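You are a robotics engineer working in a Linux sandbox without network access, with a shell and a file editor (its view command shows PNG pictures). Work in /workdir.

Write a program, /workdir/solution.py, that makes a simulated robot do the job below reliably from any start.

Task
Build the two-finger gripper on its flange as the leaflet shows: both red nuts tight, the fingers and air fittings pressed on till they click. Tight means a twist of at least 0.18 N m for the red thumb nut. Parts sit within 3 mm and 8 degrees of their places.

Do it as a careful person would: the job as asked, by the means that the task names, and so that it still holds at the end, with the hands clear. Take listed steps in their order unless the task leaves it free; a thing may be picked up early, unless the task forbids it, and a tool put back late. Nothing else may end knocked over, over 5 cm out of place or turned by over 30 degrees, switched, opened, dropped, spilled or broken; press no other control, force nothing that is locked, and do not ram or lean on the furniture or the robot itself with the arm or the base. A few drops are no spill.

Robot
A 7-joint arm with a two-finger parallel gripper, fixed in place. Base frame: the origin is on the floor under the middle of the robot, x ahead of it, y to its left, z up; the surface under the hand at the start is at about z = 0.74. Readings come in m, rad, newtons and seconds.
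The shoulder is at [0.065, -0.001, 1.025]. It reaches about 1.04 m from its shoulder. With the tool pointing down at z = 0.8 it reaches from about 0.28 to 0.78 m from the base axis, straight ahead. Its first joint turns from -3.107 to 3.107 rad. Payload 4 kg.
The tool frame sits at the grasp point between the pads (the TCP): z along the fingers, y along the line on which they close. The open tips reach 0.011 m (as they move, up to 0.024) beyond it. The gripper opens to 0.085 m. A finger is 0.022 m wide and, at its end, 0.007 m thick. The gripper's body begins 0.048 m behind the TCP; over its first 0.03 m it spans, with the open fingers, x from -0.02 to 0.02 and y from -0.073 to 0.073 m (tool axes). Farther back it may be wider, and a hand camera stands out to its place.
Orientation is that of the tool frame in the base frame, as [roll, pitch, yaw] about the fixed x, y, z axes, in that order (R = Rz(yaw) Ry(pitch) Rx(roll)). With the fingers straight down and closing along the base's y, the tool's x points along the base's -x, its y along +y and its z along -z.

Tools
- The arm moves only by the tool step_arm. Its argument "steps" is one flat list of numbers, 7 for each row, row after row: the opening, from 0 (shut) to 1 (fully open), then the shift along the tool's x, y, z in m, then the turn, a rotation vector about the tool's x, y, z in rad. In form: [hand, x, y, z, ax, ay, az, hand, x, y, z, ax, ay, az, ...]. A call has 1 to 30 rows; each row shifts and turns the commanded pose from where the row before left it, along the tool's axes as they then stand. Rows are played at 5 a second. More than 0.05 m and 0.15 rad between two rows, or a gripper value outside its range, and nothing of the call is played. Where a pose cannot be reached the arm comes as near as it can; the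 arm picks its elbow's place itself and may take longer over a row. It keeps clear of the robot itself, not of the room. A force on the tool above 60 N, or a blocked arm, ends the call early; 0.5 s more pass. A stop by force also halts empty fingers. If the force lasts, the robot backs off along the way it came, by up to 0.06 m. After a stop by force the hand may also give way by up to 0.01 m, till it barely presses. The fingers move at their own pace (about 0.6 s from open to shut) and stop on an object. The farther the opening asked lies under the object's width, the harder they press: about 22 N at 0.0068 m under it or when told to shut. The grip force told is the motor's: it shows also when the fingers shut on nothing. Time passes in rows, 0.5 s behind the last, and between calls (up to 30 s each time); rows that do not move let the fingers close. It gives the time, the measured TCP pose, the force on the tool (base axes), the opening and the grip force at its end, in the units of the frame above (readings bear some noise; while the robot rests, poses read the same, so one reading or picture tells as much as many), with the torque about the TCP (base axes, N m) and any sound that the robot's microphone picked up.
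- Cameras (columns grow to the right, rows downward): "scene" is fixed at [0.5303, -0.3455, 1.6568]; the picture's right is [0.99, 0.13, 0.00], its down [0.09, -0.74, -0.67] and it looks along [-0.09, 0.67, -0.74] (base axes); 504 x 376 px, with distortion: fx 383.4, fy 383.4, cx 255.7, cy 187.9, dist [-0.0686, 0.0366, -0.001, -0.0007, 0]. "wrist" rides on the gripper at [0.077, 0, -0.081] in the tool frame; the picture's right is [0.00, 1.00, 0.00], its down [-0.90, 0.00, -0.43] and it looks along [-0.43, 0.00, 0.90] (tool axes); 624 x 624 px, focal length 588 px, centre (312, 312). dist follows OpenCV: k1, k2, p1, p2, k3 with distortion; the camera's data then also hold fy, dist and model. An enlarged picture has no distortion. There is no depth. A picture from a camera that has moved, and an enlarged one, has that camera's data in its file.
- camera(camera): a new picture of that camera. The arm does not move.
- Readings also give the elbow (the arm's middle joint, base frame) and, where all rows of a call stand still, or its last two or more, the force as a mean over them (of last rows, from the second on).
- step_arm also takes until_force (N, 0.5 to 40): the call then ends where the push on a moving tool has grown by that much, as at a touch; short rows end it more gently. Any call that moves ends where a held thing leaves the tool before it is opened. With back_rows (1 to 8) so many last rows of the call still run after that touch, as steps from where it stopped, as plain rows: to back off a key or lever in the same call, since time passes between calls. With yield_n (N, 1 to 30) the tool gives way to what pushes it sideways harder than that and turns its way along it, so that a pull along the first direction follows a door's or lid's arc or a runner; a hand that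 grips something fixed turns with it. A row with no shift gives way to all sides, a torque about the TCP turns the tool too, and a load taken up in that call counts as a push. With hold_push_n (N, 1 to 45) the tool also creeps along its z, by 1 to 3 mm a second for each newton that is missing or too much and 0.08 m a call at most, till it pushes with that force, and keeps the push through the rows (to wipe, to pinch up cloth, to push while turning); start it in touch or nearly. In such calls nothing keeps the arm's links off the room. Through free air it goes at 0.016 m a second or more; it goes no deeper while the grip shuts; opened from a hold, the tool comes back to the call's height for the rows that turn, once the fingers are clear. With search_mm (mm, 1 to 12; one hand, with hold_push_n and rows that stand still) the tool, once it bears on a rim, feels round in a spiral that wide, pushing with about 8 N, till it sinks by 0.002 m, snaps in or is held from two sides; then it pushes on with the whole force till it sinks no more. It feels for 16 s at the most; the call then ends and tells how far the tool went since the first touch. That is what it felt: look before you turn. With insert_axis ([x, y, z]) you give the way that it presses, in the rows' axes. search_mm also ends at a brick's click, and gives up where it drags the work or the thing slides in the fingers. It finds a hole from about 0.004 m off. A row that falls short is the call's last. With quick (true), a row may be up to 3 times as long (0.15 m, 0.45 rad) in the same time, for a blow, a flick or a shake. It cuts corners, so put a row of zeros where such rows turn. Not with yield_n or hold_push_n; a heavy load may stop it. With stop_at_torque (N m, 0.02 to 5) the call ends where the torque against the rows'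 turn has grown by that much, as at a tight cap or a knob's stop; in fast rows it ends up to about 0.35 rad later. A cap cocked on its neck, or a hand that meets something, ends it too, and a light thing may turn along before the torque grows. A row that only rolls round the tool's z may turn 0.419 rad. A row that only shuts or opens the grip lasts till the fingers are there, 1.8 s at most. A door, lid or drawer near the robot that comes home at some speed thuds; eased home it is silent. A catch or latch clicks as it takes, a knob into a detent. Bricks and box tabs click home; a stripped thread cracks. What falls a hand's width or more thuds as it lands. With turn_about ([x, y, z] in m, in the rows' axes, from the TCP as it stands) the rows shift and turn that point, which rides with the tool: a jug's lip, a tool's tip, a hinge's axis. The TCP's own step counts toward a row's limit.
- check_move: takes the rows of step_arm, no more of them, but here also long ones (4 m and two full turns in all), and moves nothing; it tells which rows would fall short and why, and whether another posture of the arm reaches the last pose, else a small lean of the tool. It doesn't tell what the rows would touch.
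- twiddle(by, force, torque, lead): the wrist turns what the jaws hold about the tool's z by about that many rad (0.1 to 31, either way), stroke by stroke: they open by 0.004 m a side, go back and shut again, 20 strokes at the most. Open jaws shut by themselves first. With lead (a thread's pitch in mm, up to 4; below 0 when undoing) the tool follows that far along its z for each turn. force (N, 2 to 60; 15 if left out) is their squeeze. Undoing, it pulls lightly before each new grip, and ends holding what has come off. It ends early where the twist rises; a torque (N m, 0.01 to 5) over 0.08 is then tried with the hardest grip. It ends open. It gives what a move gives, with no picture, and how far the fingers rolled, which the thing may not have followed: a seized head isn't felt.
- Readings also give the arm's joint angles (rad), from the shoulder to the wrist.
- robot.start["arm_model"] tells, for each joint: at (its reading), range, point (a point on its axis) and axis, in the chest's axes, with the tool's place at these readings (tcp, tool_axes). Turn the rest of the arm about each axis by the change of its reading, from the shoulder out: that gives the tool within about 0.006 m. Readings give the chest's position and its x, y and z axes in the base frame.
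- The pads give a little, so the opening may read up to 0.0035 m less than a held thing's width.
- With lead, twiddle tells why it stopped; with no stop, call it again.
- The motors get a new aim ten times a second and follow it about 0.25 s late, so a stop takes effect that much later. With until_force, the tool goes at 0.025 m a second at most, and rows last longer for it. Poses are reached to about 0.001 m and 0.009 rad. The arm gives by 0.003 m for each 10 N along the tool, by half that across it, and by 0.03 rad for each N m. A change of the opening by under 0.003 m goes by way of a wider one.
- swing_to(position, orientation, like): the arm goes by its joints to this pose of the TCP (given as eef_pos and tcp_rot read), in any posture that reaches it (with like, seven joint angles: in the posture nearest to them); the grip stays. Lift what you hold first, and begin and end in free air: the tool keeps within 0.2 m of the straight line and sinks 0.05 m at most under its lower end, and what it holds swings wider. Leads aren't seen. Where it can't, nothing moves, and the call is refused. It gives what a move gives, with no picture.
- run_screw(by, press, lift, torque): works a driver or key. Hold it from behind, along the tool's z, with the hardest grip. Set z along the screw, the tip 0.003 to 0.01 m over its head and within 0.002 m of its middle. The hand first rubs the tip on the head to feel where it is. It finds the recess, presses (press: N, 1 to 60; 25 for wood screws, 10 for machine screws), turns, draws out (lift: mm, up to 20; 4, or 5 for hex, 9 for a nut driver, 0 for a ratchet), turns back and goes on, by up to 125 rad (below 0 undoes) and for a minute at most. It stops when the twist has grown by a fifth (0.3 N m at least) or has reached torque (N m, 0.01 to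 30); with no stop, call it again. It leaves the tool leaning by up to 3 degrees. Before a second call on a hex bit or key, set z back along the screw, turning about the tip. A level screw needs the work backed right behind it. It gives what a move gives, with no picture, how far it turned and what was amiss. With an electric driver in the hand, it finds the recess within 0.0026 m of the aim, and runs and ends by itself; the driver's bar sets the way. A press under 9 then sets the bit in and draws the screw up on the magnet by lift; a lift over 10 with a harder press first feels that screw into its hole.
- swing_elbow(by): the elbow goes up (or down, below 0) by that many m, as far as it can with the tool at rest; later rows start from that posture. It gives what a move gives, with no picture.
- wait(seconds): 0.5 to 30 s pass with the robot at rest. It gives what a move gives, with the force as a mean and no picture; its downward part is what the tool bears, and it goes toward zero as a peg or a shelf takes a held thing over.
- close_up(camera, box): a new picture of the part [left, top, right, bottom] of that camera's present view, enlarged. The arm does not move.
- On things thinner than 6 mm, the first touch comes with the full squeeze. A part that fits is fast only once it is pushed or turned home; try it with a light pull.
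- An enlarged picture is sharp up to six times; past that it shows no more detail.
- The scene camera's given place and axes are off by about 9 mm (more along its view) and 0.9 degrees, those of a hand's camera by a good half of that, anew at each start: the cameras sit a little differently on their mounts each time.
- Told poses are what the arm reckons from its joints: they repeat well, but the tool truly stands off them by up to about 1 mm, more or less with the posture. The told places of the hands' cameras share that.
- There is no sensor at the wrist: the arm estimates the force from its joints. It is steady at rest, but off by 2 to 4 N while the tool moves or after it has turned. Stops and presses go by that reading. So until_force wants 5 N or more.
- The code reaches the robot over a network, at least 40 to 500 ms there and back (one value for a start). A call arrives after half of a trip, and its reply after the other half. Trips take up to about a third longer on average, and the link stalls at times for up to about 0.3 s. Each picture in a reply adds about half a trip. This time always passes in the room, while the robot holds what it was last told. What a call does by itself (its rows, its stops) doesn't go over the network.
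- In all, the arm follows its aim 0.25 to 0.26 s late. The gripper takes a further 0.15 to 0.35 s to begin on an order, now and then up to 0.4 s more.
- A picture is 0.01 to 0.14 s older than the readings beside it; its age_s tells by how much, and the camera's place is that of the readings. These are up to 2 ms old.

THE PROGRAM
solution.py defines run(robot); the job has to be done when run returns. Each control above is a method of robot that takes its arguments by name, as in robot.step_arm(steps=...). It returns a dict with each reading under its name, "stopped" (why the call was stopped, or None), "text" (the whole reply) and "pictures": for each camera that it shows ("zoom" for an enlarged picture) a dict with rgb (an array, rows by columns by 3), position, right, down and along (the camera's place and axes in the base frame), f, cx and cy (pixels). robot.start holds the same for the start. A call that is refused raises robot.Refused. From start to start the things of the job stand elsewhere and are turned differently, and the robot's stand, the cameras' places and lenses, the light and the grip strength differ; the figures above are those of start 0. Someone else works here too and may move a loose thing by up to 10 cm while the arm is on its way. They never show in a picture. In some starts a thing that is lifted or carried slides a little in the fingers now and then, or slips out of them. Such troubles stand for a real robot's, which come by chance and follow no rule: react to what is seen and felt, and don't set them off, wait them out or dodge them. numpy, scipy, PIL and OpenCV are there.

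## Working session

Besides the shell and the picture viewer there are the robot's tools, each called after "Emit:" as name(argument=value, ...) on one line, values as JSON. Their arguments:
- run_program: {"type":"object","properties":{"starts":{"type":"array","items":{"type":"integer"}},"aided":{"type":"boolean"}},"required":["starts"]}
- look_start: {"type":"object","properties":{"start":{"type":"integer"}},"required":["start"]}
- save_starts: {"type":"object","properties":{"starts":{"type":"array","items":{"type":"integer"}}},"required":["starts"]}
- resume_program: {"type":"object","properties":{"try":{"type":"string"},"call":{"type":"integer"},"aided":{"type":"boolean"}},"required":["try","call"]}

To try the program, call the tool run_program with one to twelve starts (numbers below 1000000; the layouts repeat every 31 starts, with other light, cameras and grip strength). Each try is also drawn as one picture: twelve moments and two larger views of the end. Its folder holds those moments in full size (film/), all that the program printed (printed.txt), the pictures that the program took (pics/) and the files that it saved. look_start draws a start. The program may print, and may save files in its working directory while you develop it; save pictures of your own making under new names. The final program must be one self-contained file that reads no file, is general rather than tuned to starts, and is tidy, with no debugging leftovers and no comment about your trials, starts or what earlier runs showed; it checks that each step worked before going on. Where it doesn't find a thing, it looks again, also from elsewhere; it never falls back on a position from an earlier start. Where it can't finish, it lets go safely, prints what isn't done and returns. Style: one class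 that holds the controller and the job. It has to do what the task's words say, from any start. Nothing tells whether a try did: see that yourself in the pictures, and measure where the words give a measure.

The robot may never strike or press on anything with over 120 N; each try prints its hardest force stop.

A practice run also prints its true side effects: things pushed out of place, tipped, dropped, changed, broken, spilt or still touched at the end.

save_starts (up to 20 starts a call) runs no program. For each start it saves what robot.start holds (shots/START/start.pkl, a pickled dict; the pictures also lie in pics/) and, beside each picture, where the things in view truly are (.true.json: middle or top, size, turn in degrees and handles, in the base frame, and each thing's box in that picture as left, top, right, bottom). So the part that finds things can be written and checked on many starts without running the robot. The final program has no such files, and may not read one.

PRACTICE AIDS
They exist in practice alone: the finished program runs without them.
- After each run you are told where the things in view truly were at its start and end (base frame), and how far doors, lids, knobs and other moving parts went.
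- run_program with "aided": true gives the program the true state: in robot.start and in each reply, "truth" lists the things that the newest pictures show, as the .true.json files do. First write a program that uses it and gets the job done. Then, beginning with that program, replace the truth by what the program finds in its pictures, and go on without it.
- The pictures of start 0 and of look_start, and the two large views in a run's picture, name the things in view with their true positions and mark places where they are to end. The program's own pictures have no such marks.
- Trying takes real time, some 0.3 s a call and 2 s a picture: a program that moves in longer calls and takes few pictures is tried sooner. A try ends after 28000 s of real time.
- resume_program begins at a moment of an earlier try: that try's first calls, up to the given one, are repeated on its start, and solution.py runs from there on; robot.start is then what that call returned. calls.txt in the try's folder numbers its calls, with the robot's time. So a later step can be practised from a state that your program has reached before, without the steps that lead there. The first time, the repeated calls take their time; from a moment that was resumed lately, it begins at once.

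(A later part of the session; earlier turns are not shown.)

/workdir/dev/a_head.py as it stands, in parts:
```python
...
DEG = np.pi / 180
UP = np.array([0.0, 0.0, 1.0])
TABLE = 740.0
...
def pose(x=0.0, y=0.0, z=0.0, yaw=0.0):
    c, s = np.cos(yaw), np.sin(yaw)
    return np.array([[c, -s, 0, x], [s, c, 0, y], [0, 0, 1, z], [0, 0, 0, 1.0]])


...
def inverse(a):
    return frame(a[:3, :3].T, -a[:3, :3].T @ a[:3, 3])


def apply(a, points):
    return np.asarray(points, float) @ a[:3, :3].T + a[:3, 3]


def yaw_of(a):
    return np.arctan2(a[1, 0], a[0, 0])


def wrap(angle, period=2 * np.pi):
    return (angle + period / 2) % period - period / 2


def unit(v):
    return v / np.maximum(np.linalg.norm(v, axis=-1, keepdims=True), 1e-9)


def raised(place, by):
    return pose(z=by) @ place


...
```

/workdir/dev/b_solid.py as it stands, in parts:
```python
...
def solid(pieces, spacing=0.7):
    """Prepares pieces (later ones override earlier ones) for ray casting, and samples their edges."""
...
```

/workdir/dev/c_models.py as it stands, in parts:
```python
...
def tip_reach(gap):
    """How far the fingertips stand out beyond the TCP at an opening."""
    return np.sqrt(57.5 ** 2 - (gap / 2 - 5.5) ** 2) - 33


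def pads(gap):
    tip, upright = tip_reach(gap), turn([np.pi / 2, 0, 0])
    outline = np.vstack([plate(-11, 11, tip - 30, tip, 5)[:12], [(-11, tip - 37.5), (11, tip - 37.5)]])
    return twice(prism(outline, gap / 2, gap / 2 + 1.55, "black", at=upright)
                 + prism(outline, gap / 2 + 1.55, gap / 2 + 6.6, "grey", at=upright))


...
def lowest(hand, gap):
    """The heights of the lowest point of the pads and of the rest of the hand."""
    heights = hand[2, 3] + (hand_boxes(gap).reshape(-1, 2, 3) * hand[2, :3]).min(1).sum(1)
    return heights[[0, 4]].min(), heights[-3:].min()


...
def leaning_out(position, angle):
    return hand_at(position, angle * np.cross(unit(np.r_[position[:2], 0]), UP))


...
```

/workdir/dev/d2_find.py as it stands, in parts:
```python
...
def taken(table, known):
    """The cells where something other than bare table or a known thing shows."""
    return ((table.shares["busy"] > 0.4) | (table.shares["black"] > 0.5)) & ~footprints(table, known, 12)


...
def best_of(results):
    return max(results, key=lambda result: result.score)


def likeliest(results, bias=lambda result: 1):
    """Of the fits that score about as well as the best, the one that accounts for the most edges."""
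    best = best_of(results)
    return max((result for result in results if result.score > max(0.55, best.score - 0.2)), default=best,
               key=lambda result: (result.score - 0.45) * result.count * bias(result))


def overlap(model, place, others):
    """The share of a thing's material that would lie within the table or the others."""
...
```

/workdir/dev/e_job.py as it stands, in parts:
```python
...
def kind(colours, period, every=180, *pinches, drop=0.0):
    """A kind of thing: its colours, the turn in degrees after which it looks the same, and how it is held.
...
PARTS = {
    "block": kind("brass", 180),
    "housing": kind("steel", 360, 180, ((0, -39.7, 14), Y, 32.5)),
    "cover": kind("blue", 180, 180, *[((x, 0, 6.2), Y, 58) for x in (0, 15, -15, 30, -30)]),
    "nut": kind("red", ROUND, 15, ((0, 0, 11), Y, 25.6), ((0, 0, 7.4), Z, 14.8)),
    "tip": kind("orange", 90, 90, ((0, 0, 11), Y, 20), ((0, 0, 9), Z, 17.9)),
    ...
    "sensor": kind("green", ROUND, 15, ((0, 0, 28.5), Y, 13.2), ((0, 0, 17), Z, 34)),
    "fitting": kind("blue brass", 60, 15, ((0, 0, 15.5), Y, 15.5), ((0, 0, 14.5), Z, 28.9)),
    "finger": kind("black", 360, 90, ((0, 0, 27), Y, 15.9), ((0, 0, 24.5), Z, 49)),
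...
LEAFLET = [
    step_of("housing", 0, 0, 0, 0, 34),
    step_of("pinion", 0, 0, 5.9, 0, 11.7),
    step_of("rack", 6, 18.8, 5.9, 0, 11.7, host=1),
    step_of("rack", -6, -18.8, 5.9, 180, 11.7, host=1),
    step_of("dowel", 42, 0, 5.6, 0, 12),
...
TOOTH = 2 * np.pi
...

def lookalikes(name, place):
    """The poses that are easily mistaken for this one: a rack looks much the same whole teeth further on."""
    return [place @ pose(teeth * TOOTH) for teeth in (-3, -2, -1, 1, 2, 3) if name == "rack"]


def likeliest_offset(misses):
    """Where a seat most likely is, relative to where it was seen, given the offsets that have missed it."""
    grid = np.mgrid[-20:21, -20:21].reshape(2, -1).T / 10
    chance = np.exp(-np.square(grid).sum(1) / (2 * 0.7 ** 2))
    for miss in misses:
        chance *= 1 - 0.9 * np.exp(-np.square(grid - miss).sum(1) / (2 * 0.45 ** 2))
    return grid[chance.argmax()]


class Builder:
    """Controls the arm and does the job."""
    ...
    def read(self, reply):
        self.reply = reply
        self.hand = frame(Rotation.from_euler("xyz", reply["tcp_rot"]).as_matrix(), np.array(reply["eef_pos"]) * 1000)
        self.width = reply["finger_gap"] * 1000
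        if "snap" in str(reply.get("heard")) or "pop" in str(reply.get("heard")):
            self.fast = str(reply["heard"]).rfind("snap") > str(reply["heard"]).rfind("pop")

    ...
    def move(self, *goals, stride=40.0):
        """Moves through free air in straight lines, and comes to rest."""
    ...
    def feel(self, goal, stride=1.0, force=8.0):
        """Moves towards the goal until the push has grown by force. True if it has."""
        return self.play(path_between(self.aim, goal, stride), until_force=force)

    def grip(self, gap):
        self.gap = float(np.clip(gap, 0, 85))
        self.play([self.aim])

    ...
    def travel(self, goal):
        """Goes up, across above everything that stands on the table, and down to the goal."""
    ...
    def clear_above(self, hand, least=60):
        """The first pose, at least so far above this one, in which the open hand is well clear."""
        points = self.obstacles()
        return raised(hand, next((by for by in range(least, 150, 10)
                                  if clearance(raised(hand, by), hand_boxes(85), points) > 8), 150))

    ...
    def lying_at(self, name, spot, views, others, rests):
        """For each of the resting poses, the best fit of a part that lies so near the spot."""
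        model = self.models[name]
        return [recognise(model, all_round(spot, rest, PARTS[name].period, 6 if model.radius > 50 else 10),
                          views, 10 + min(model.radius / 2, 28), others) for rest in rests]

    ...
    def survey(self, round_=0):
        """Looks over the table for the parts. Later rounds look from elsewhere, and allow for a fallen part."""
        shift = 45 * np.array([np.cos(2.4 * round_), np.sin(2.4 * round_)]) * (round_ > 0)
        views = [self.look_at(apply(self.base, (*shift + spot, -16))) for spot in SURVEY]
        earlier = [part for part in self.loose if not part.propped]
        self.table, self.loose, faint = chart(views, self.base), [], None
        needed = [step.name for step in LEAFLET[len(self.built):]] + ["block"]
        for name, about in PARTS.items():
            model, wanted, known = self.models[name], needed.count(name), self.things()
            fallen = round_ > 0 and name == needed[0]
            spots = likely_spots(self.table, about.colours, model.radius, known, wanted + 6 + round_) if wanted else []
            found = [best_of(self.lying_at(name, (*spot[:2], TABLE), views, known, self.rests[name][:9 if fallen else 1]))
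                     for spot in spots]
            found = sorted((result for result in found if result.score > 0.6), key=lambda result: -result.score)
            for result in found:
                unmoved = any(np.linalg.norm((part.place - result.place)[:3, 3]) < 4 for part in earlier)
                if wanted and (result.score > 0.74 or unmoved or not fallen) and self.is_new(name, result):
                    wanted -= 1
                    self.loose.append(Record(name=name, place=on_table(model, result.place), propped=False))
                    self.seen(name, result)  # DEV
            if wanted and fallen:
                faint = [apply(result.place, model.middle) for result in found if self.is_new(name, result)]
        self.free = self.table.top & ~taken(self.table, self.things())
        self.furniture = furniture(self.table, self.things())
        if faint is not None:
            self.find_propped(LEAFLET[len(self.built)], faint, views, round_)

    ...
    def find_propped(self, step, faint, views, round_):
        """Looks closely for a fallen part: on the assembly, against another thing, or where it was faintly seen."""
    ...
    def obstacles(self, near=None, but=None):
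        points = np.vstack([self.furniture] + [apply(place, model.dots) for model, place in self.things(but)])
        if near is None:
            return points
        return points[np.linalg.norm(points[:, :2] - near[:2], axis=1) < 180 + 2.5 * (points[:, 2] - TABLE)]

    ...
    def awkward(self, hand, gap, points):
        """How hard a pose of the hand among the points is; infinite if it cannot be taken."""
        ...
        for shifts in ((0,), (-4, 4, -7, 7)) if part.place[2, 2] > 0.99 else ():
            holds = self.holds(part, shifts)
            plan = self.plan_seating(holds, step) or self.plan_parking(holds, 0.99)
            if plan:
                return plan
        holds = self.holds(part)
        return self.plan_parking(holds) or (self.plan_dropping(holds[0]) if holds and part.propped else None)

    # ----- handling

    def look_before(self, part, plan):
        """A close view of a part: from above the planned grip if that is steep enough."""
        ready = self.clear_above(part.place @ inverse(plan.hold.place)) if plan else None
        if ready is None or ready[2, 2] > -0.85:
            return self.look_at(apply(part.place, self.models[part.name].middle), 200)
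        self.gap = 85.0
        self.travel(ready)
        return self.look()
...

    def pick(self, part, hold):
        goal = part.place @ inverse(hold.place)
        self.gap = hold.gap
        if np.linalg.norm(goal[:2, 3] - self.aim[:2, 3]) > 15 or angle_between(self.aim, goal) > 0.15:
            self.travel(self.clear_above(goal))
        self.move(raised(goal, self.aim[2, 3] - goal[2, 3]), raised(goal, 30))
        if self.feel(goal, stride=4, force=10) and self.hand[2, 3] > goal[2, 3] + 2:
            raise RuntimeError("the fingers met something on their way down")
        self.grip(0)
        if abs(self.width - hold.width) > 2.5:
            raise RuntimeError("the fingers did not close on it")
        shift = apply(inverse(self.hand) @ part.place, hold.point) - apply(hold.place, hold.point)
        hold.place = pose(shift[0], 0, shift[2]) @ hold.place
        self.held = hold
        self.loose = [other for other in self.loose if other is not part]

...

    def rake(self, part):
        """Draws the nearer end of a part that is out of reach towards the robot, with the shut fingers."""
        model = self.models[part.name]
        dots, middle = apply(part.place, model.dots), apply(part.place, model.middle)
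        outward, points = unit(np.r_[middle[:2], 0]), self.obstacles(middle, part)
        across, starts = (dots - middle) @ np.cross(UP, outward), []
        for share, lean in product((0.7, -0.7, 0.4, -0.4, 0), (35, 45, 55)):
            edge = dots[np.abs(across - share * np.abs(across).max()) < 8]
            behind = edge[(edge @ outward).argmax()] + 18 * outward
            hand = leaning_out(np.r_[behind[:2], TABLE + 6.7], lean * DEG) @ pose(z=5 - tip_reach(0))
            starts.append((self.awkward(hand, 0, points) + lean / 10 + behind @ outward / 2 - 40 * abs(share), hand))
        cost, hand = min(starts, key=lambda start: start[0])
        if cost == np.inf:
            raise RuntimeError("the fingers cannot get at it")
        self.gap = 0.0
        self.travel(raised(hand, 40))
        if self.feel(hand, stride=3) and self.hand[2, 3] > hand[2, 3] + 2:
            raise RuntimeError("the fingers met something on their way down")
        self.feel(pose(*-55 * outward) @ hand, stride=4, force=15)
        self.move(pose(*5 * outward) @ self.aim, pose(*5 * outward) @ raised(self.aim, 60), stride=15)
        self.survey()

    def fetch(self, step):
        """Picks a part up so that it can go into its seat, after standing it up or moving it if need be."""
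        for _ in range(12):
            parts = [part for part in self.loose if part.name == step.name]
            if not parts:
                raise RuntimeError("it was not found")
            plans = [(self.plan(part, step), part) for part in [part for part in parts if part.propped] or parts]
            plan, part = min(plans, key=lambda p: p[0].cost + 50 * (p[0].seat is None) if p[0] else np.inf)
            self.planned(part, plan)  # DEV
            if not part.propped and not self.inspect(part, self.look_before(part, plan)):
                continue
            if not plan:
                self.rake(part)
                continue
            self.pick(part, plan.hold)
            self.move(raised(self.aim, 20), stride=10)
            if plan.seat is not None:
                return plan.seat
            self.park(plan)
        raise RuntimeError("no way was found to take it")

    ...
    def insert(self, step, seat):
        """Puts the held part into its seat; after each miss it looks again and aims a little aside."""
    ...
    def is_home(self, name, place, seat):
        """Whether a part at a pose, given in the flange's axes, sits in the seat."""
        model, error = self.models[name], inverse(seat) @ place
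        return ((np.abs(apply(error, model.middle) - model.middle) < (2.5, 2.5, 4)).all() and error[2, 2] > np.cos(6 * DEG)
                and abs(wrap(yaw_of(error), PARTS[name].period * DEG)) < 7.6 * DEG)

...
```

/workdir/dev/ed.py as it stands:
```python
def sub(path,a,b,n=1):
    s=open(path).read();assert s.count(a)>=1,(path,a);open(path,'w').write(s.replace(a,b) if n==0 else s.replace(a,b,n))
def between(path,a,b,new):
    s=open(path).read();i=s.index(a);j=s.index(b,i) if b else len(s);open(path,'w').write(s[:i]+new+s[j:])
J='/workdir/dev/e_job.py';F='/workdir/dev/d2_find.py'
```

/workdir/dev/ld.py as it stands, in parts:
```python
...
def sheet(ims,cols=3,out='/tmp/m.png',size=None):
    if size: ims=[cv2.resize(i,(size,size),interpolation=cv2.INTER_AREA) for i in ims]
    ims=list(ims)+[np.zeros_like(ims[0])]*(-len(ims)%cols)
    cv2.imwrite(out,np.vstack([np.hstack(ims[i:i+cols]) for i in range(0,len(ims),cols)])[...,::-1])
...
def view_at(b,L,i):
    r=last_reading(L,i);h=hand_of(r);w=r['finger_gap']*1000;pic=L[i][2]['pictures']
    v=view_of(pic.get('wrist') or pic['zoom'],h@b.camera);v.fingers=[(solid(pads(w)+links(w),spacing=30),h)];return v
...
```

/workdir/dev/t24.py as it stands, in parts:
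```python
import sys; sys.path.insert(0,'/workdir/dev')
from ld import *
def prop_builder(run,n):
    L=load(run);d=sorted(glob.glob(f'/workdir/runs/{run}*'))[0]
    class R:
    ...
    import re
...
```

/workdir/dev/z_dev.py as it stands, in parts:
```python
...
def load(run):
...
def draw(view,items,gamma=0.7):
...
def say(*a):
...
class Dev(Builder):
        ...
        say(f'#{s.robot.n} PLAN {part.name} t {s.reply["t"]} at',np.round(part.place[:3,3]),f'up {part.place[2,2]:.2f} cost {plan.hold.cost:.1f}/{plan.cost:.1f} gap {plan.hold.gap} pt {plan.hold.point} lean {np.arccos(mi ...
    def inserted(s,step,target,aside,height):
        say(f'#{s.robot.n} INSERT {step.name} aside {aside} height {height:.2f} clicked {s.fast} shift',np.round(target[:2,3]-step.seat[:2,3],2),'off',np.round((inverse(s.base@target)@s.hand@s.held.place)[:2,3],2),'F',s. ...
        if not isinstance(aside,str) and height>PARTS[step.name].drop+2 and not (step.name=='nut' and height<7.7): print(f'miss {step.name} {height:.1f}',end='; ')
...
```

```bash
cd /workdir/dev; cp e_job.py e_job_v5.py; python - <<'E'
from ed import *
sub(J,'"fitting": kind("blue brass", 60, 15,','"fitting": kind("blue brass", 60, 30,')
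between(J,'def lookalikes','def likeliest_offset','''def lookalikes(name, place):
    """The poses that are easily mistaken for this one: whole teeth further on, or with the hexagon turned."""
    shifts = [pose(teeth * TOOTH) for teeth in (-3, -2, -1, 1, 2, 3) if name == "rack"]
    turns = [pose(yaw=angle * DEG) for angle in (-20, -10, 10, 20, 30) if name == "fitting"]
    return [place @ change for change in shifts + turns]


''')
between(J,'    def rake(self','    def fetch(self','''    def shove(self, part):
        """Pushes a part that cannot be gripped where it lies with the shut fingers, and looks for it again."""
        push = min(self.pushes(part), key=lambda push: push.cost, default=None)
        self.pushed(part, push)  # DEV
        if not push:
            raise RuntimeError("the fingers cannot get at it")
        self.gap = 0.0
        self.travel(self.clear_above(push.hand))
        self.lower(push.hand)
        self.feel(pose(*60 * push.way) @ push.hand, stride=4, force=15)
        back = pose(*-3 * push.way) @ self.aim
        self.move(back, self.clear_above(back), stride=15)
        self.survey(1)

''')
sub(J,'self.rake(part)','self.shove(part)')
sub(J,'''    def pick(self, part, hold):''','''    def lower(self, goal):
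        """Comes straight down to the goal, the last part of the way by feel."""
        self.move(raised(goal, self.aim[2, 3] - goal[2, 3]), raised(goal, 30))
        if self.feel(goal, stride=4, force=10) and self.hand[2, 3] > goal[2, 3] + 2:
            raise RuntimeError("the fingers met something on their way down")

    def pick(self, part, hold):''')
sub(J,'''        self.move(raised(goal, self.aim[2, 3] - goal[2, 3]), raised(goal, 30))
        if self.feel(goal, stride=4, force=10) and self.hand[2, 3] > goal[2, 3] + 2:
            raise RuntimeError("the fingers met something on their way down")
        self.grip(0)''','''        self.lower(goal)
        self.grip(0)''')
sub(J,'''    # ----- handling
''','''    def pushes(self, part):
        """Yields the ways to push a part: a propped one into the open, else its nearer end towards the robot."""
        model, things = self.models[part.name], self.things(part)
        dots, middle = apply(part.place, model.dots), apply(part.place, model.middle)
        outward, others = unit(np.r_[middle[:2], 0]), self.obstacles(middle, part)
        floor, points = dots[:, 2].min() + 1, np.vstack([others, dots])
        for bearing in range(0, 360, 15) if part.propped else [0]:
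            way = apply(pose(yaw=bearing * DEG), -outward)
            across = (dots - middle) @ np.cross(UP, way)
            jam = sum(overlap(model, pose(*by * way + 2 * UP) @ part.place, things) for by in range(6, 50, 8))
            room = np.linalg.norm((others - middle - 45 * way)[:, :2], axis=1).min(initial=60)
            for share, lean, height in product((0.7, -0.7, 0.4, -0.4, 0), (0, 20, 35, 45, 55),
                                               np.linspace(floor, dots[:, 2].max() - 3, 4)):
                edge = dots[(np.abs(across - share * np.abs(across).max()) < 8) & (dots[:, 2] > height + 2)]
                if not len(edge):
                    continue
                behind = edge[(edge @ way).argmin()] - 16 * way
                hand = leaning_out(behind, lean * DEG) @ pose(z=5 - tip_reach(0))
                hand = raised(hand, height - lowest(hand, 0)[0])
                cost = self.awkward(hand, 0, points) + height - floor
                if cost < np.inf:
                    cost += max(self.awkward(pose(*by * way) @ hand, 0, others) for by in (20, 40, 60))
                    cost += 100 * jam - room + 10 * abs(share) if part.propped else behind @ outward / 2 - 40 * abs(share)
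                if cost < np.inf:
                    yield Record(cost=cost, hand=hand, way=way)

    # ----- handling
''')
sub(J,'''        return ((np.abs(apply(error, model.middle) - model.middle) < (2.5, 2.5, 4)).all() and error[2, 2] > np.cos(6 * DEG)
                and abs(wrap(yaw_of(error), PARTS[name].period * DEG)) < 7.6 * DEG)''','''        twist = 0 if name in ("pinion", "fitting") else wrap(yaw_of(error), PARTS[name].period * DEG)
        return ((np.abs(apply(error, model.middle) - model.middle) < (2.5, 2.5, 4)).all()
                and error[2, 2] > np.cos(6 * DEG) and abs(twist) < 7.6 * DEG)''')
sub(J,'''            found = [best_of(self.lying_at(name, (*spot[:2], TABLE), views, known, self.rests[name][:9 if fallen else 1]))
                     for spot in spots]''','''            rests = self.rests[name] if fallen else self.rests[name][:1]
            found = [likeliest(self.lying_at(name, (*spot[:2], TABLE), views, known, rests)) for spot in spots]''')
sub('z_dev.py','''    def inserted(s''','''    def pushed(s,part,push):
        say(f'#{s.robot.n} PUSH {part.name}',np.round(part.place[:3,3]),push and (round(push.cost,1),np.round(push.hand[:3,3]),'way',np.round(push.way@s.base[:3,:3],2),'lean',round(np.arccos(min(1,-push.hand[2,2]))/DEG)))
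    def inserted(s''')
E
cd /tmp/w; cat > t.py <<'E'
import sys; sys.path.insert(0,'/workdir/dev')
from t24 import *
ims=[]
for run,p,n,name in (('032_start40',594,612,'fitting'),('032_start69',92,110,'housing'),('030_start6',651,672,'finger')):
    b,L=prop_builder(run,p)
    b.table=pickle.load(open(f'/workdir/runs/{run}/table.pkl','rb'));b.free=b.table.top&~taken(b.table,b.things())
    close=[view_at(b,L,i) for i in [i for i in range(p+1,n) if L[i][0]=='camera'][:3]]
    conf=[view_at(b,L,i) for i in [i for i in range(n+1) if L[i][0]=='camera'][-3:]]
    seq=[close]+[conf]*9;b.look_round=lambda *a:seq.pop(0)
    Builder.find_propped(b,LEAFLET[len(b.built)],[],close,1)
    part=b.loose[-1];print(part.name,part.propped,np.round((inverse(b.base)@part.place),2)[:3])
    t=time.process_time();P=sorted(b.pushes(part),key=lambda q:q.cost);print(len(P),time.process_time()-t)
    for q in P[:3]: b.pushed(part,q);print(open('dev.txt').read().splitlines()[-1])
    v=conf[0];v.fingers=[]
    m=solid(pads(0),spacing=1)
    ims.append(draw(v,[(b.models[name],part.place)]+[(m,pose(*k*P[0].way)@P[0].hand) for k in (0,60)] if P else []))
sheet(ims,3)
E
python t.py
```

```text
fitting True [[  0.     0.97  -0.23  66.11]
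 [ -0.02  -0.23  -0.97 -35.21]
 [ -1.     0.01   0.02   5.68]]
0 4.15193605
housing True [[  1.     0.02   0.   -19.81]
 [ -0.02   0.95   0.3   67.3 ]
 [  0.    -0.3    0.95  -6.91]]
0 2.1103894259999976
finger True [[  0.02  -0.77   0.63 -27.62]
 [ -0.8   -0.39  -0.45 -21.87]
 [  0.6   -0.5   -0.63  49.77]]
150 2.742774295000004
#0 PUSH finger [331. 369. 806.] (np.float64(11.4), array([350., 323., 810.]), 'way', array([-1.  , -0.04,  0.  ]), 'lean', 0)
#0 PUSH finger [331. 369. 806.] (np.float64(12.1), array([356., 381., 823.]), 'way', array([-0.22, -0.98,  0.  ]), 'lean', 0)
#0 PUSH finger [331. 369. 806.] (np.float64(15.4), array([350., 323., 810.]), 'way', array([-1.  , -0.04,  0.  ]), 'lean', 0)
```

View /tmp/m.png

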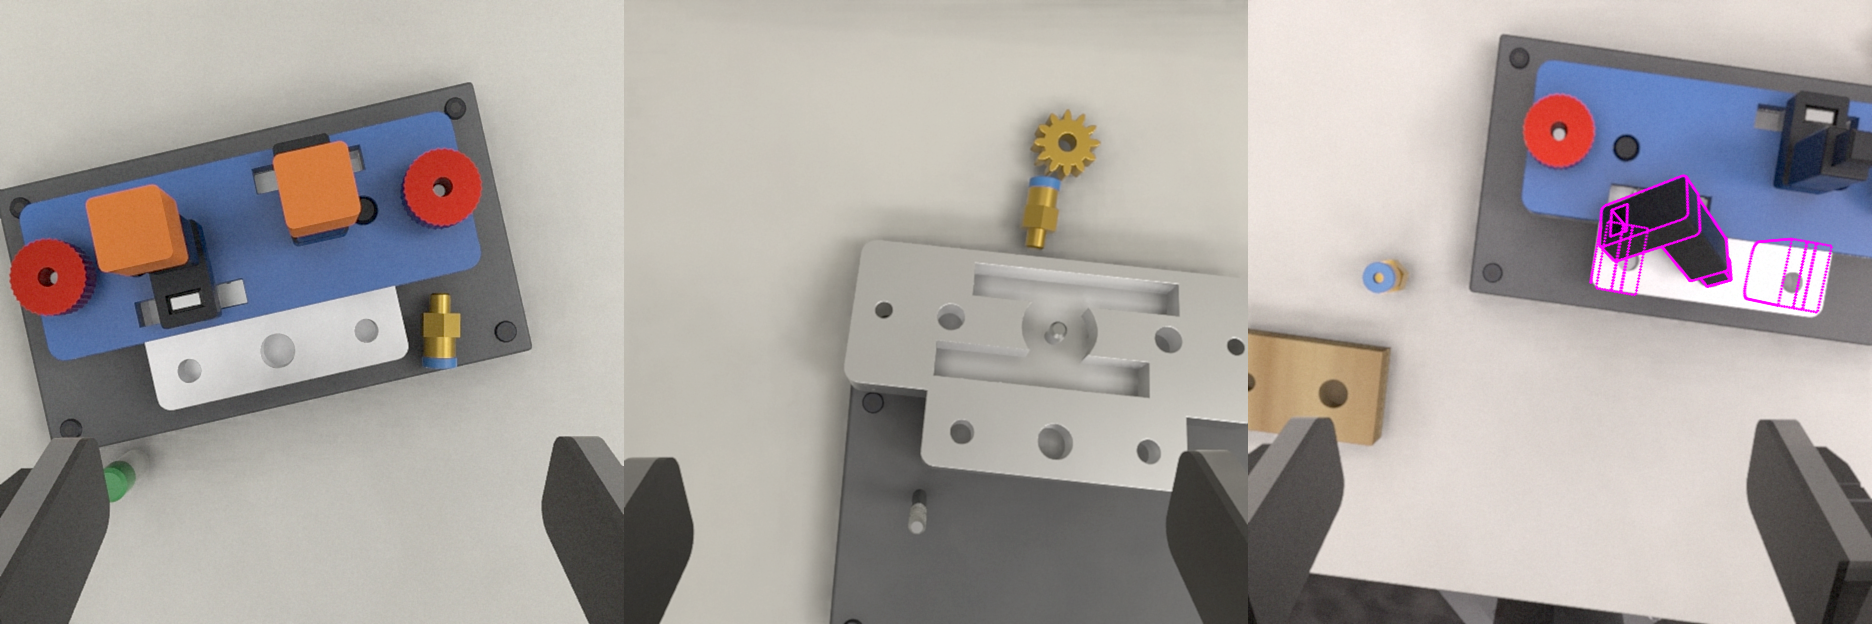

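```bash
cd /workdir/dev; ls -la; wc -l a_head.py b_solid.py c_models.py d_vision.py d2_find.py e_job.py; cat build.sh
```

```text
total 159188
drwxr-xr-x 2 agent agent      4096 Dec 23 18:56 .
drwxr-xr-x 8 agent agent      4096 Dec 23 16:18 ..
-rw-r--r-- 1 agent agent      2014 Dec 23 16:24 a_head.py
-rw-r--r-- 1 agent agent      6115 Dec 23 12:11 b_solid.py
-rwxr-xr-x 1 agent agent       272 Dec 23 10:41 build.sh
-rw-r--r-- 1 agent agent      7776 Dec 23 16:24 c_models.py
-rw-r--r-- 1 agent agent     13978 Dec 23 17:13 d2_find.py
-rw-r--r-- 1 agent agent      9705 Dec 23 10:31 d2_find_v2.py
-rw-r--r-- 1 agent agent      9944 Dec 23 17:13 d_vision.py
-rw-r--r-- 1 agent agent     51785 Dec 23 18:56 e_job.py
-rw-r--r-- 1 agent agent     15086 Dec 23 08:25 e_job_old.py
-rw-r--r-- 1 agent agent     35735 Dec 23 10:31 e_job_v2.py
-rw-r--r-- 1 agent agent     47294 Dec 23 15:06 e_job_v3.py
-rw-r--r-- 1 agent agent     49157 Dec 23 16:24 e_job_v4.py
-rw-r--r-- 1 agent agent     50345 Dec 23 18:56 e_job_v5.py
-rw-r--r-- 1 agent agent       332 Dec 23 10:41 ed.py
-rw-r--r-- 1 agent agent       648 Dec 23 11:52 jt.py
-rw-r--r-- 1 agent agent      2684 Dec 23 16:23 ld.py
-rwxr-xr-x 1 agent agent       444 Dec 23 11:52 lg.sh
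-rw-r--r-- 1 agent agent      1403 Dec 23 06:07 lib0.py
-rw-r--r-- 1 agent agent       112 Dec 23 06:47 m.py
-rw-r--r-- 1 agent agent       406 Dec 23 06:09 mont.py
-rw-r--r-- 1 agent agent 162450081 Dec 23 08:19 obs.pkl
-rw-r--r-- 1 agent agent       410 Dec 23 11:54 ov.py
-rw-r--r-- 1 agent agent      8512 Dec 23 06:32 pm.py
-rw-r--r-- 1 agent agent       927 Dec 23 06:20 rect.py
-rw-r--r-- 1 agent agent      1536 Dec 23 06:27 t1.py
-rw-r--r-- 1 agent agent      1355 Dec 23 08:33 t10.py
-rw-r--r-- 1 agent agent       398 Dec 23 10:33 t11.py
-rw-r--r-- 1 agent agent       878 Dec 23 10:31 t12.py
-rw-r--r-- 1 agent agent      1643 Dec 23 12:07 t13.py
-rw-r--r-- 1 agent agent      1187 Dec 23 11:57 t14.py
-rw-r--r-- 1 agent agent       963 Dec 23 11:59 t15.py
-rw-r--r-- 1 agent agent      1009 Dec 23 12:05 t16.py
-rw-r--r-- 1 agent agent       432 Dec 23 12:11 t17.py
-rw-r--r-- 1 agent agent      1144 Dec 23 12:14 t18.py
-rw-r--r-- 1 agent agent       651 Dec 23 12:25 t19.py
-rw-r--r-- 1 agent agent      1349 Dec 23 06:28 t2.py
-rw-r--r-- 1 agent agent       937 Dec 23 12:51 t20.py
-rw-r--r-- 1 agent agent       718 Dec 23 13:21 t21.py
-rw-r--r-- 1 agent agent      1179 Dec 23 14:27 t22.py
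-rw-r--r-- 1 agent agent       933 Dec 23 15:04 t23.py
-rw-r--r-- 1 agent agent       610 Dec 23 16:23 t24.py
-rw-r--r-- 1 agent agent      1386 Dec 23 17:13 t25.py
-rw-r--r-- 1 agent agent      1693 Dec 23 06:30 t3.py
-rw-r--r-- 1 agent agent      1155 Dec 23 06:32 t4.py
-rw-r--r-- 1 agent agent      1201 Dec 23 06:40 t5.py
-rw-r--r-- 1 agent agent      1094 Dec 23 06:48 t6.py
-rw-r--r-- 1 agent agent      1629 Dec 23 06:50 t7.py
-rw-r--r-- 1 agent agent      1108 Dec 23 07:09 t8.py
-rw-r--r-- 1 agent agent      2452 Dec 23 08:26 t9.py
-rw-r--r-- 1 agent agent       548 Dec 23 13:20 tw.py
-rw-r--r-- 1 agent agent       307 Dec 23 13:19 tx.py
-rw-r--r-- 1 agent agent      9147 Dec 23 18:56 z_dev.py
-rw-r--r-- 1 agent agent       160 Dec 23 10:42 z_drop1.py
-rw-r--r-- 1 agent agent       322 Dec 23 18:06 z_drop2.py
-rw-r--r-- 1 agent agent      1899 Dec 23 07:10 z_exp1.py
-rw-r--r-- 1 agent agent       910 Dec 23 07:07 z_exp2.py
-rw-r--r-- 1 agent agent      1953 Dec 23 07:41 z_exp3.py
-rw-r--r-- 1 agent agent      1216 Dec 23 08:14 z_exp3h.py
-rw-r--r-- 1 agent agent      1139 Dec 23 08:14 z_exp4.py
-rw-r--r-- 1 agent agent      1095 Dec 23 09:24 z_exp5.py
-rw-r--r-- 1 agent agent       895 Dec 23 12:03 z_exp6.py
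-rw-r--r-- 1 agent agent      1350 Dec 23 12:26 z_regrasp.py
   82 a_head.py
  109 b_solid.py
  148 c_models.py
  187 d_vision.py
  265 d2_find.py
  912 e_job.py
 1703 total
#!/bin/bash
# build.sh [dev tails...]; without tails the DEV lines are stripped
cd /workdir/dev; cat a_head.py b_solid.py c_models.py d_vision.py d2_find.py e_job.py "$@" > ../solution.py
[ $# = 0 ] && sed -i '/# DEV$/d' ../solution.py
python -m py_compile ../solution.py
```

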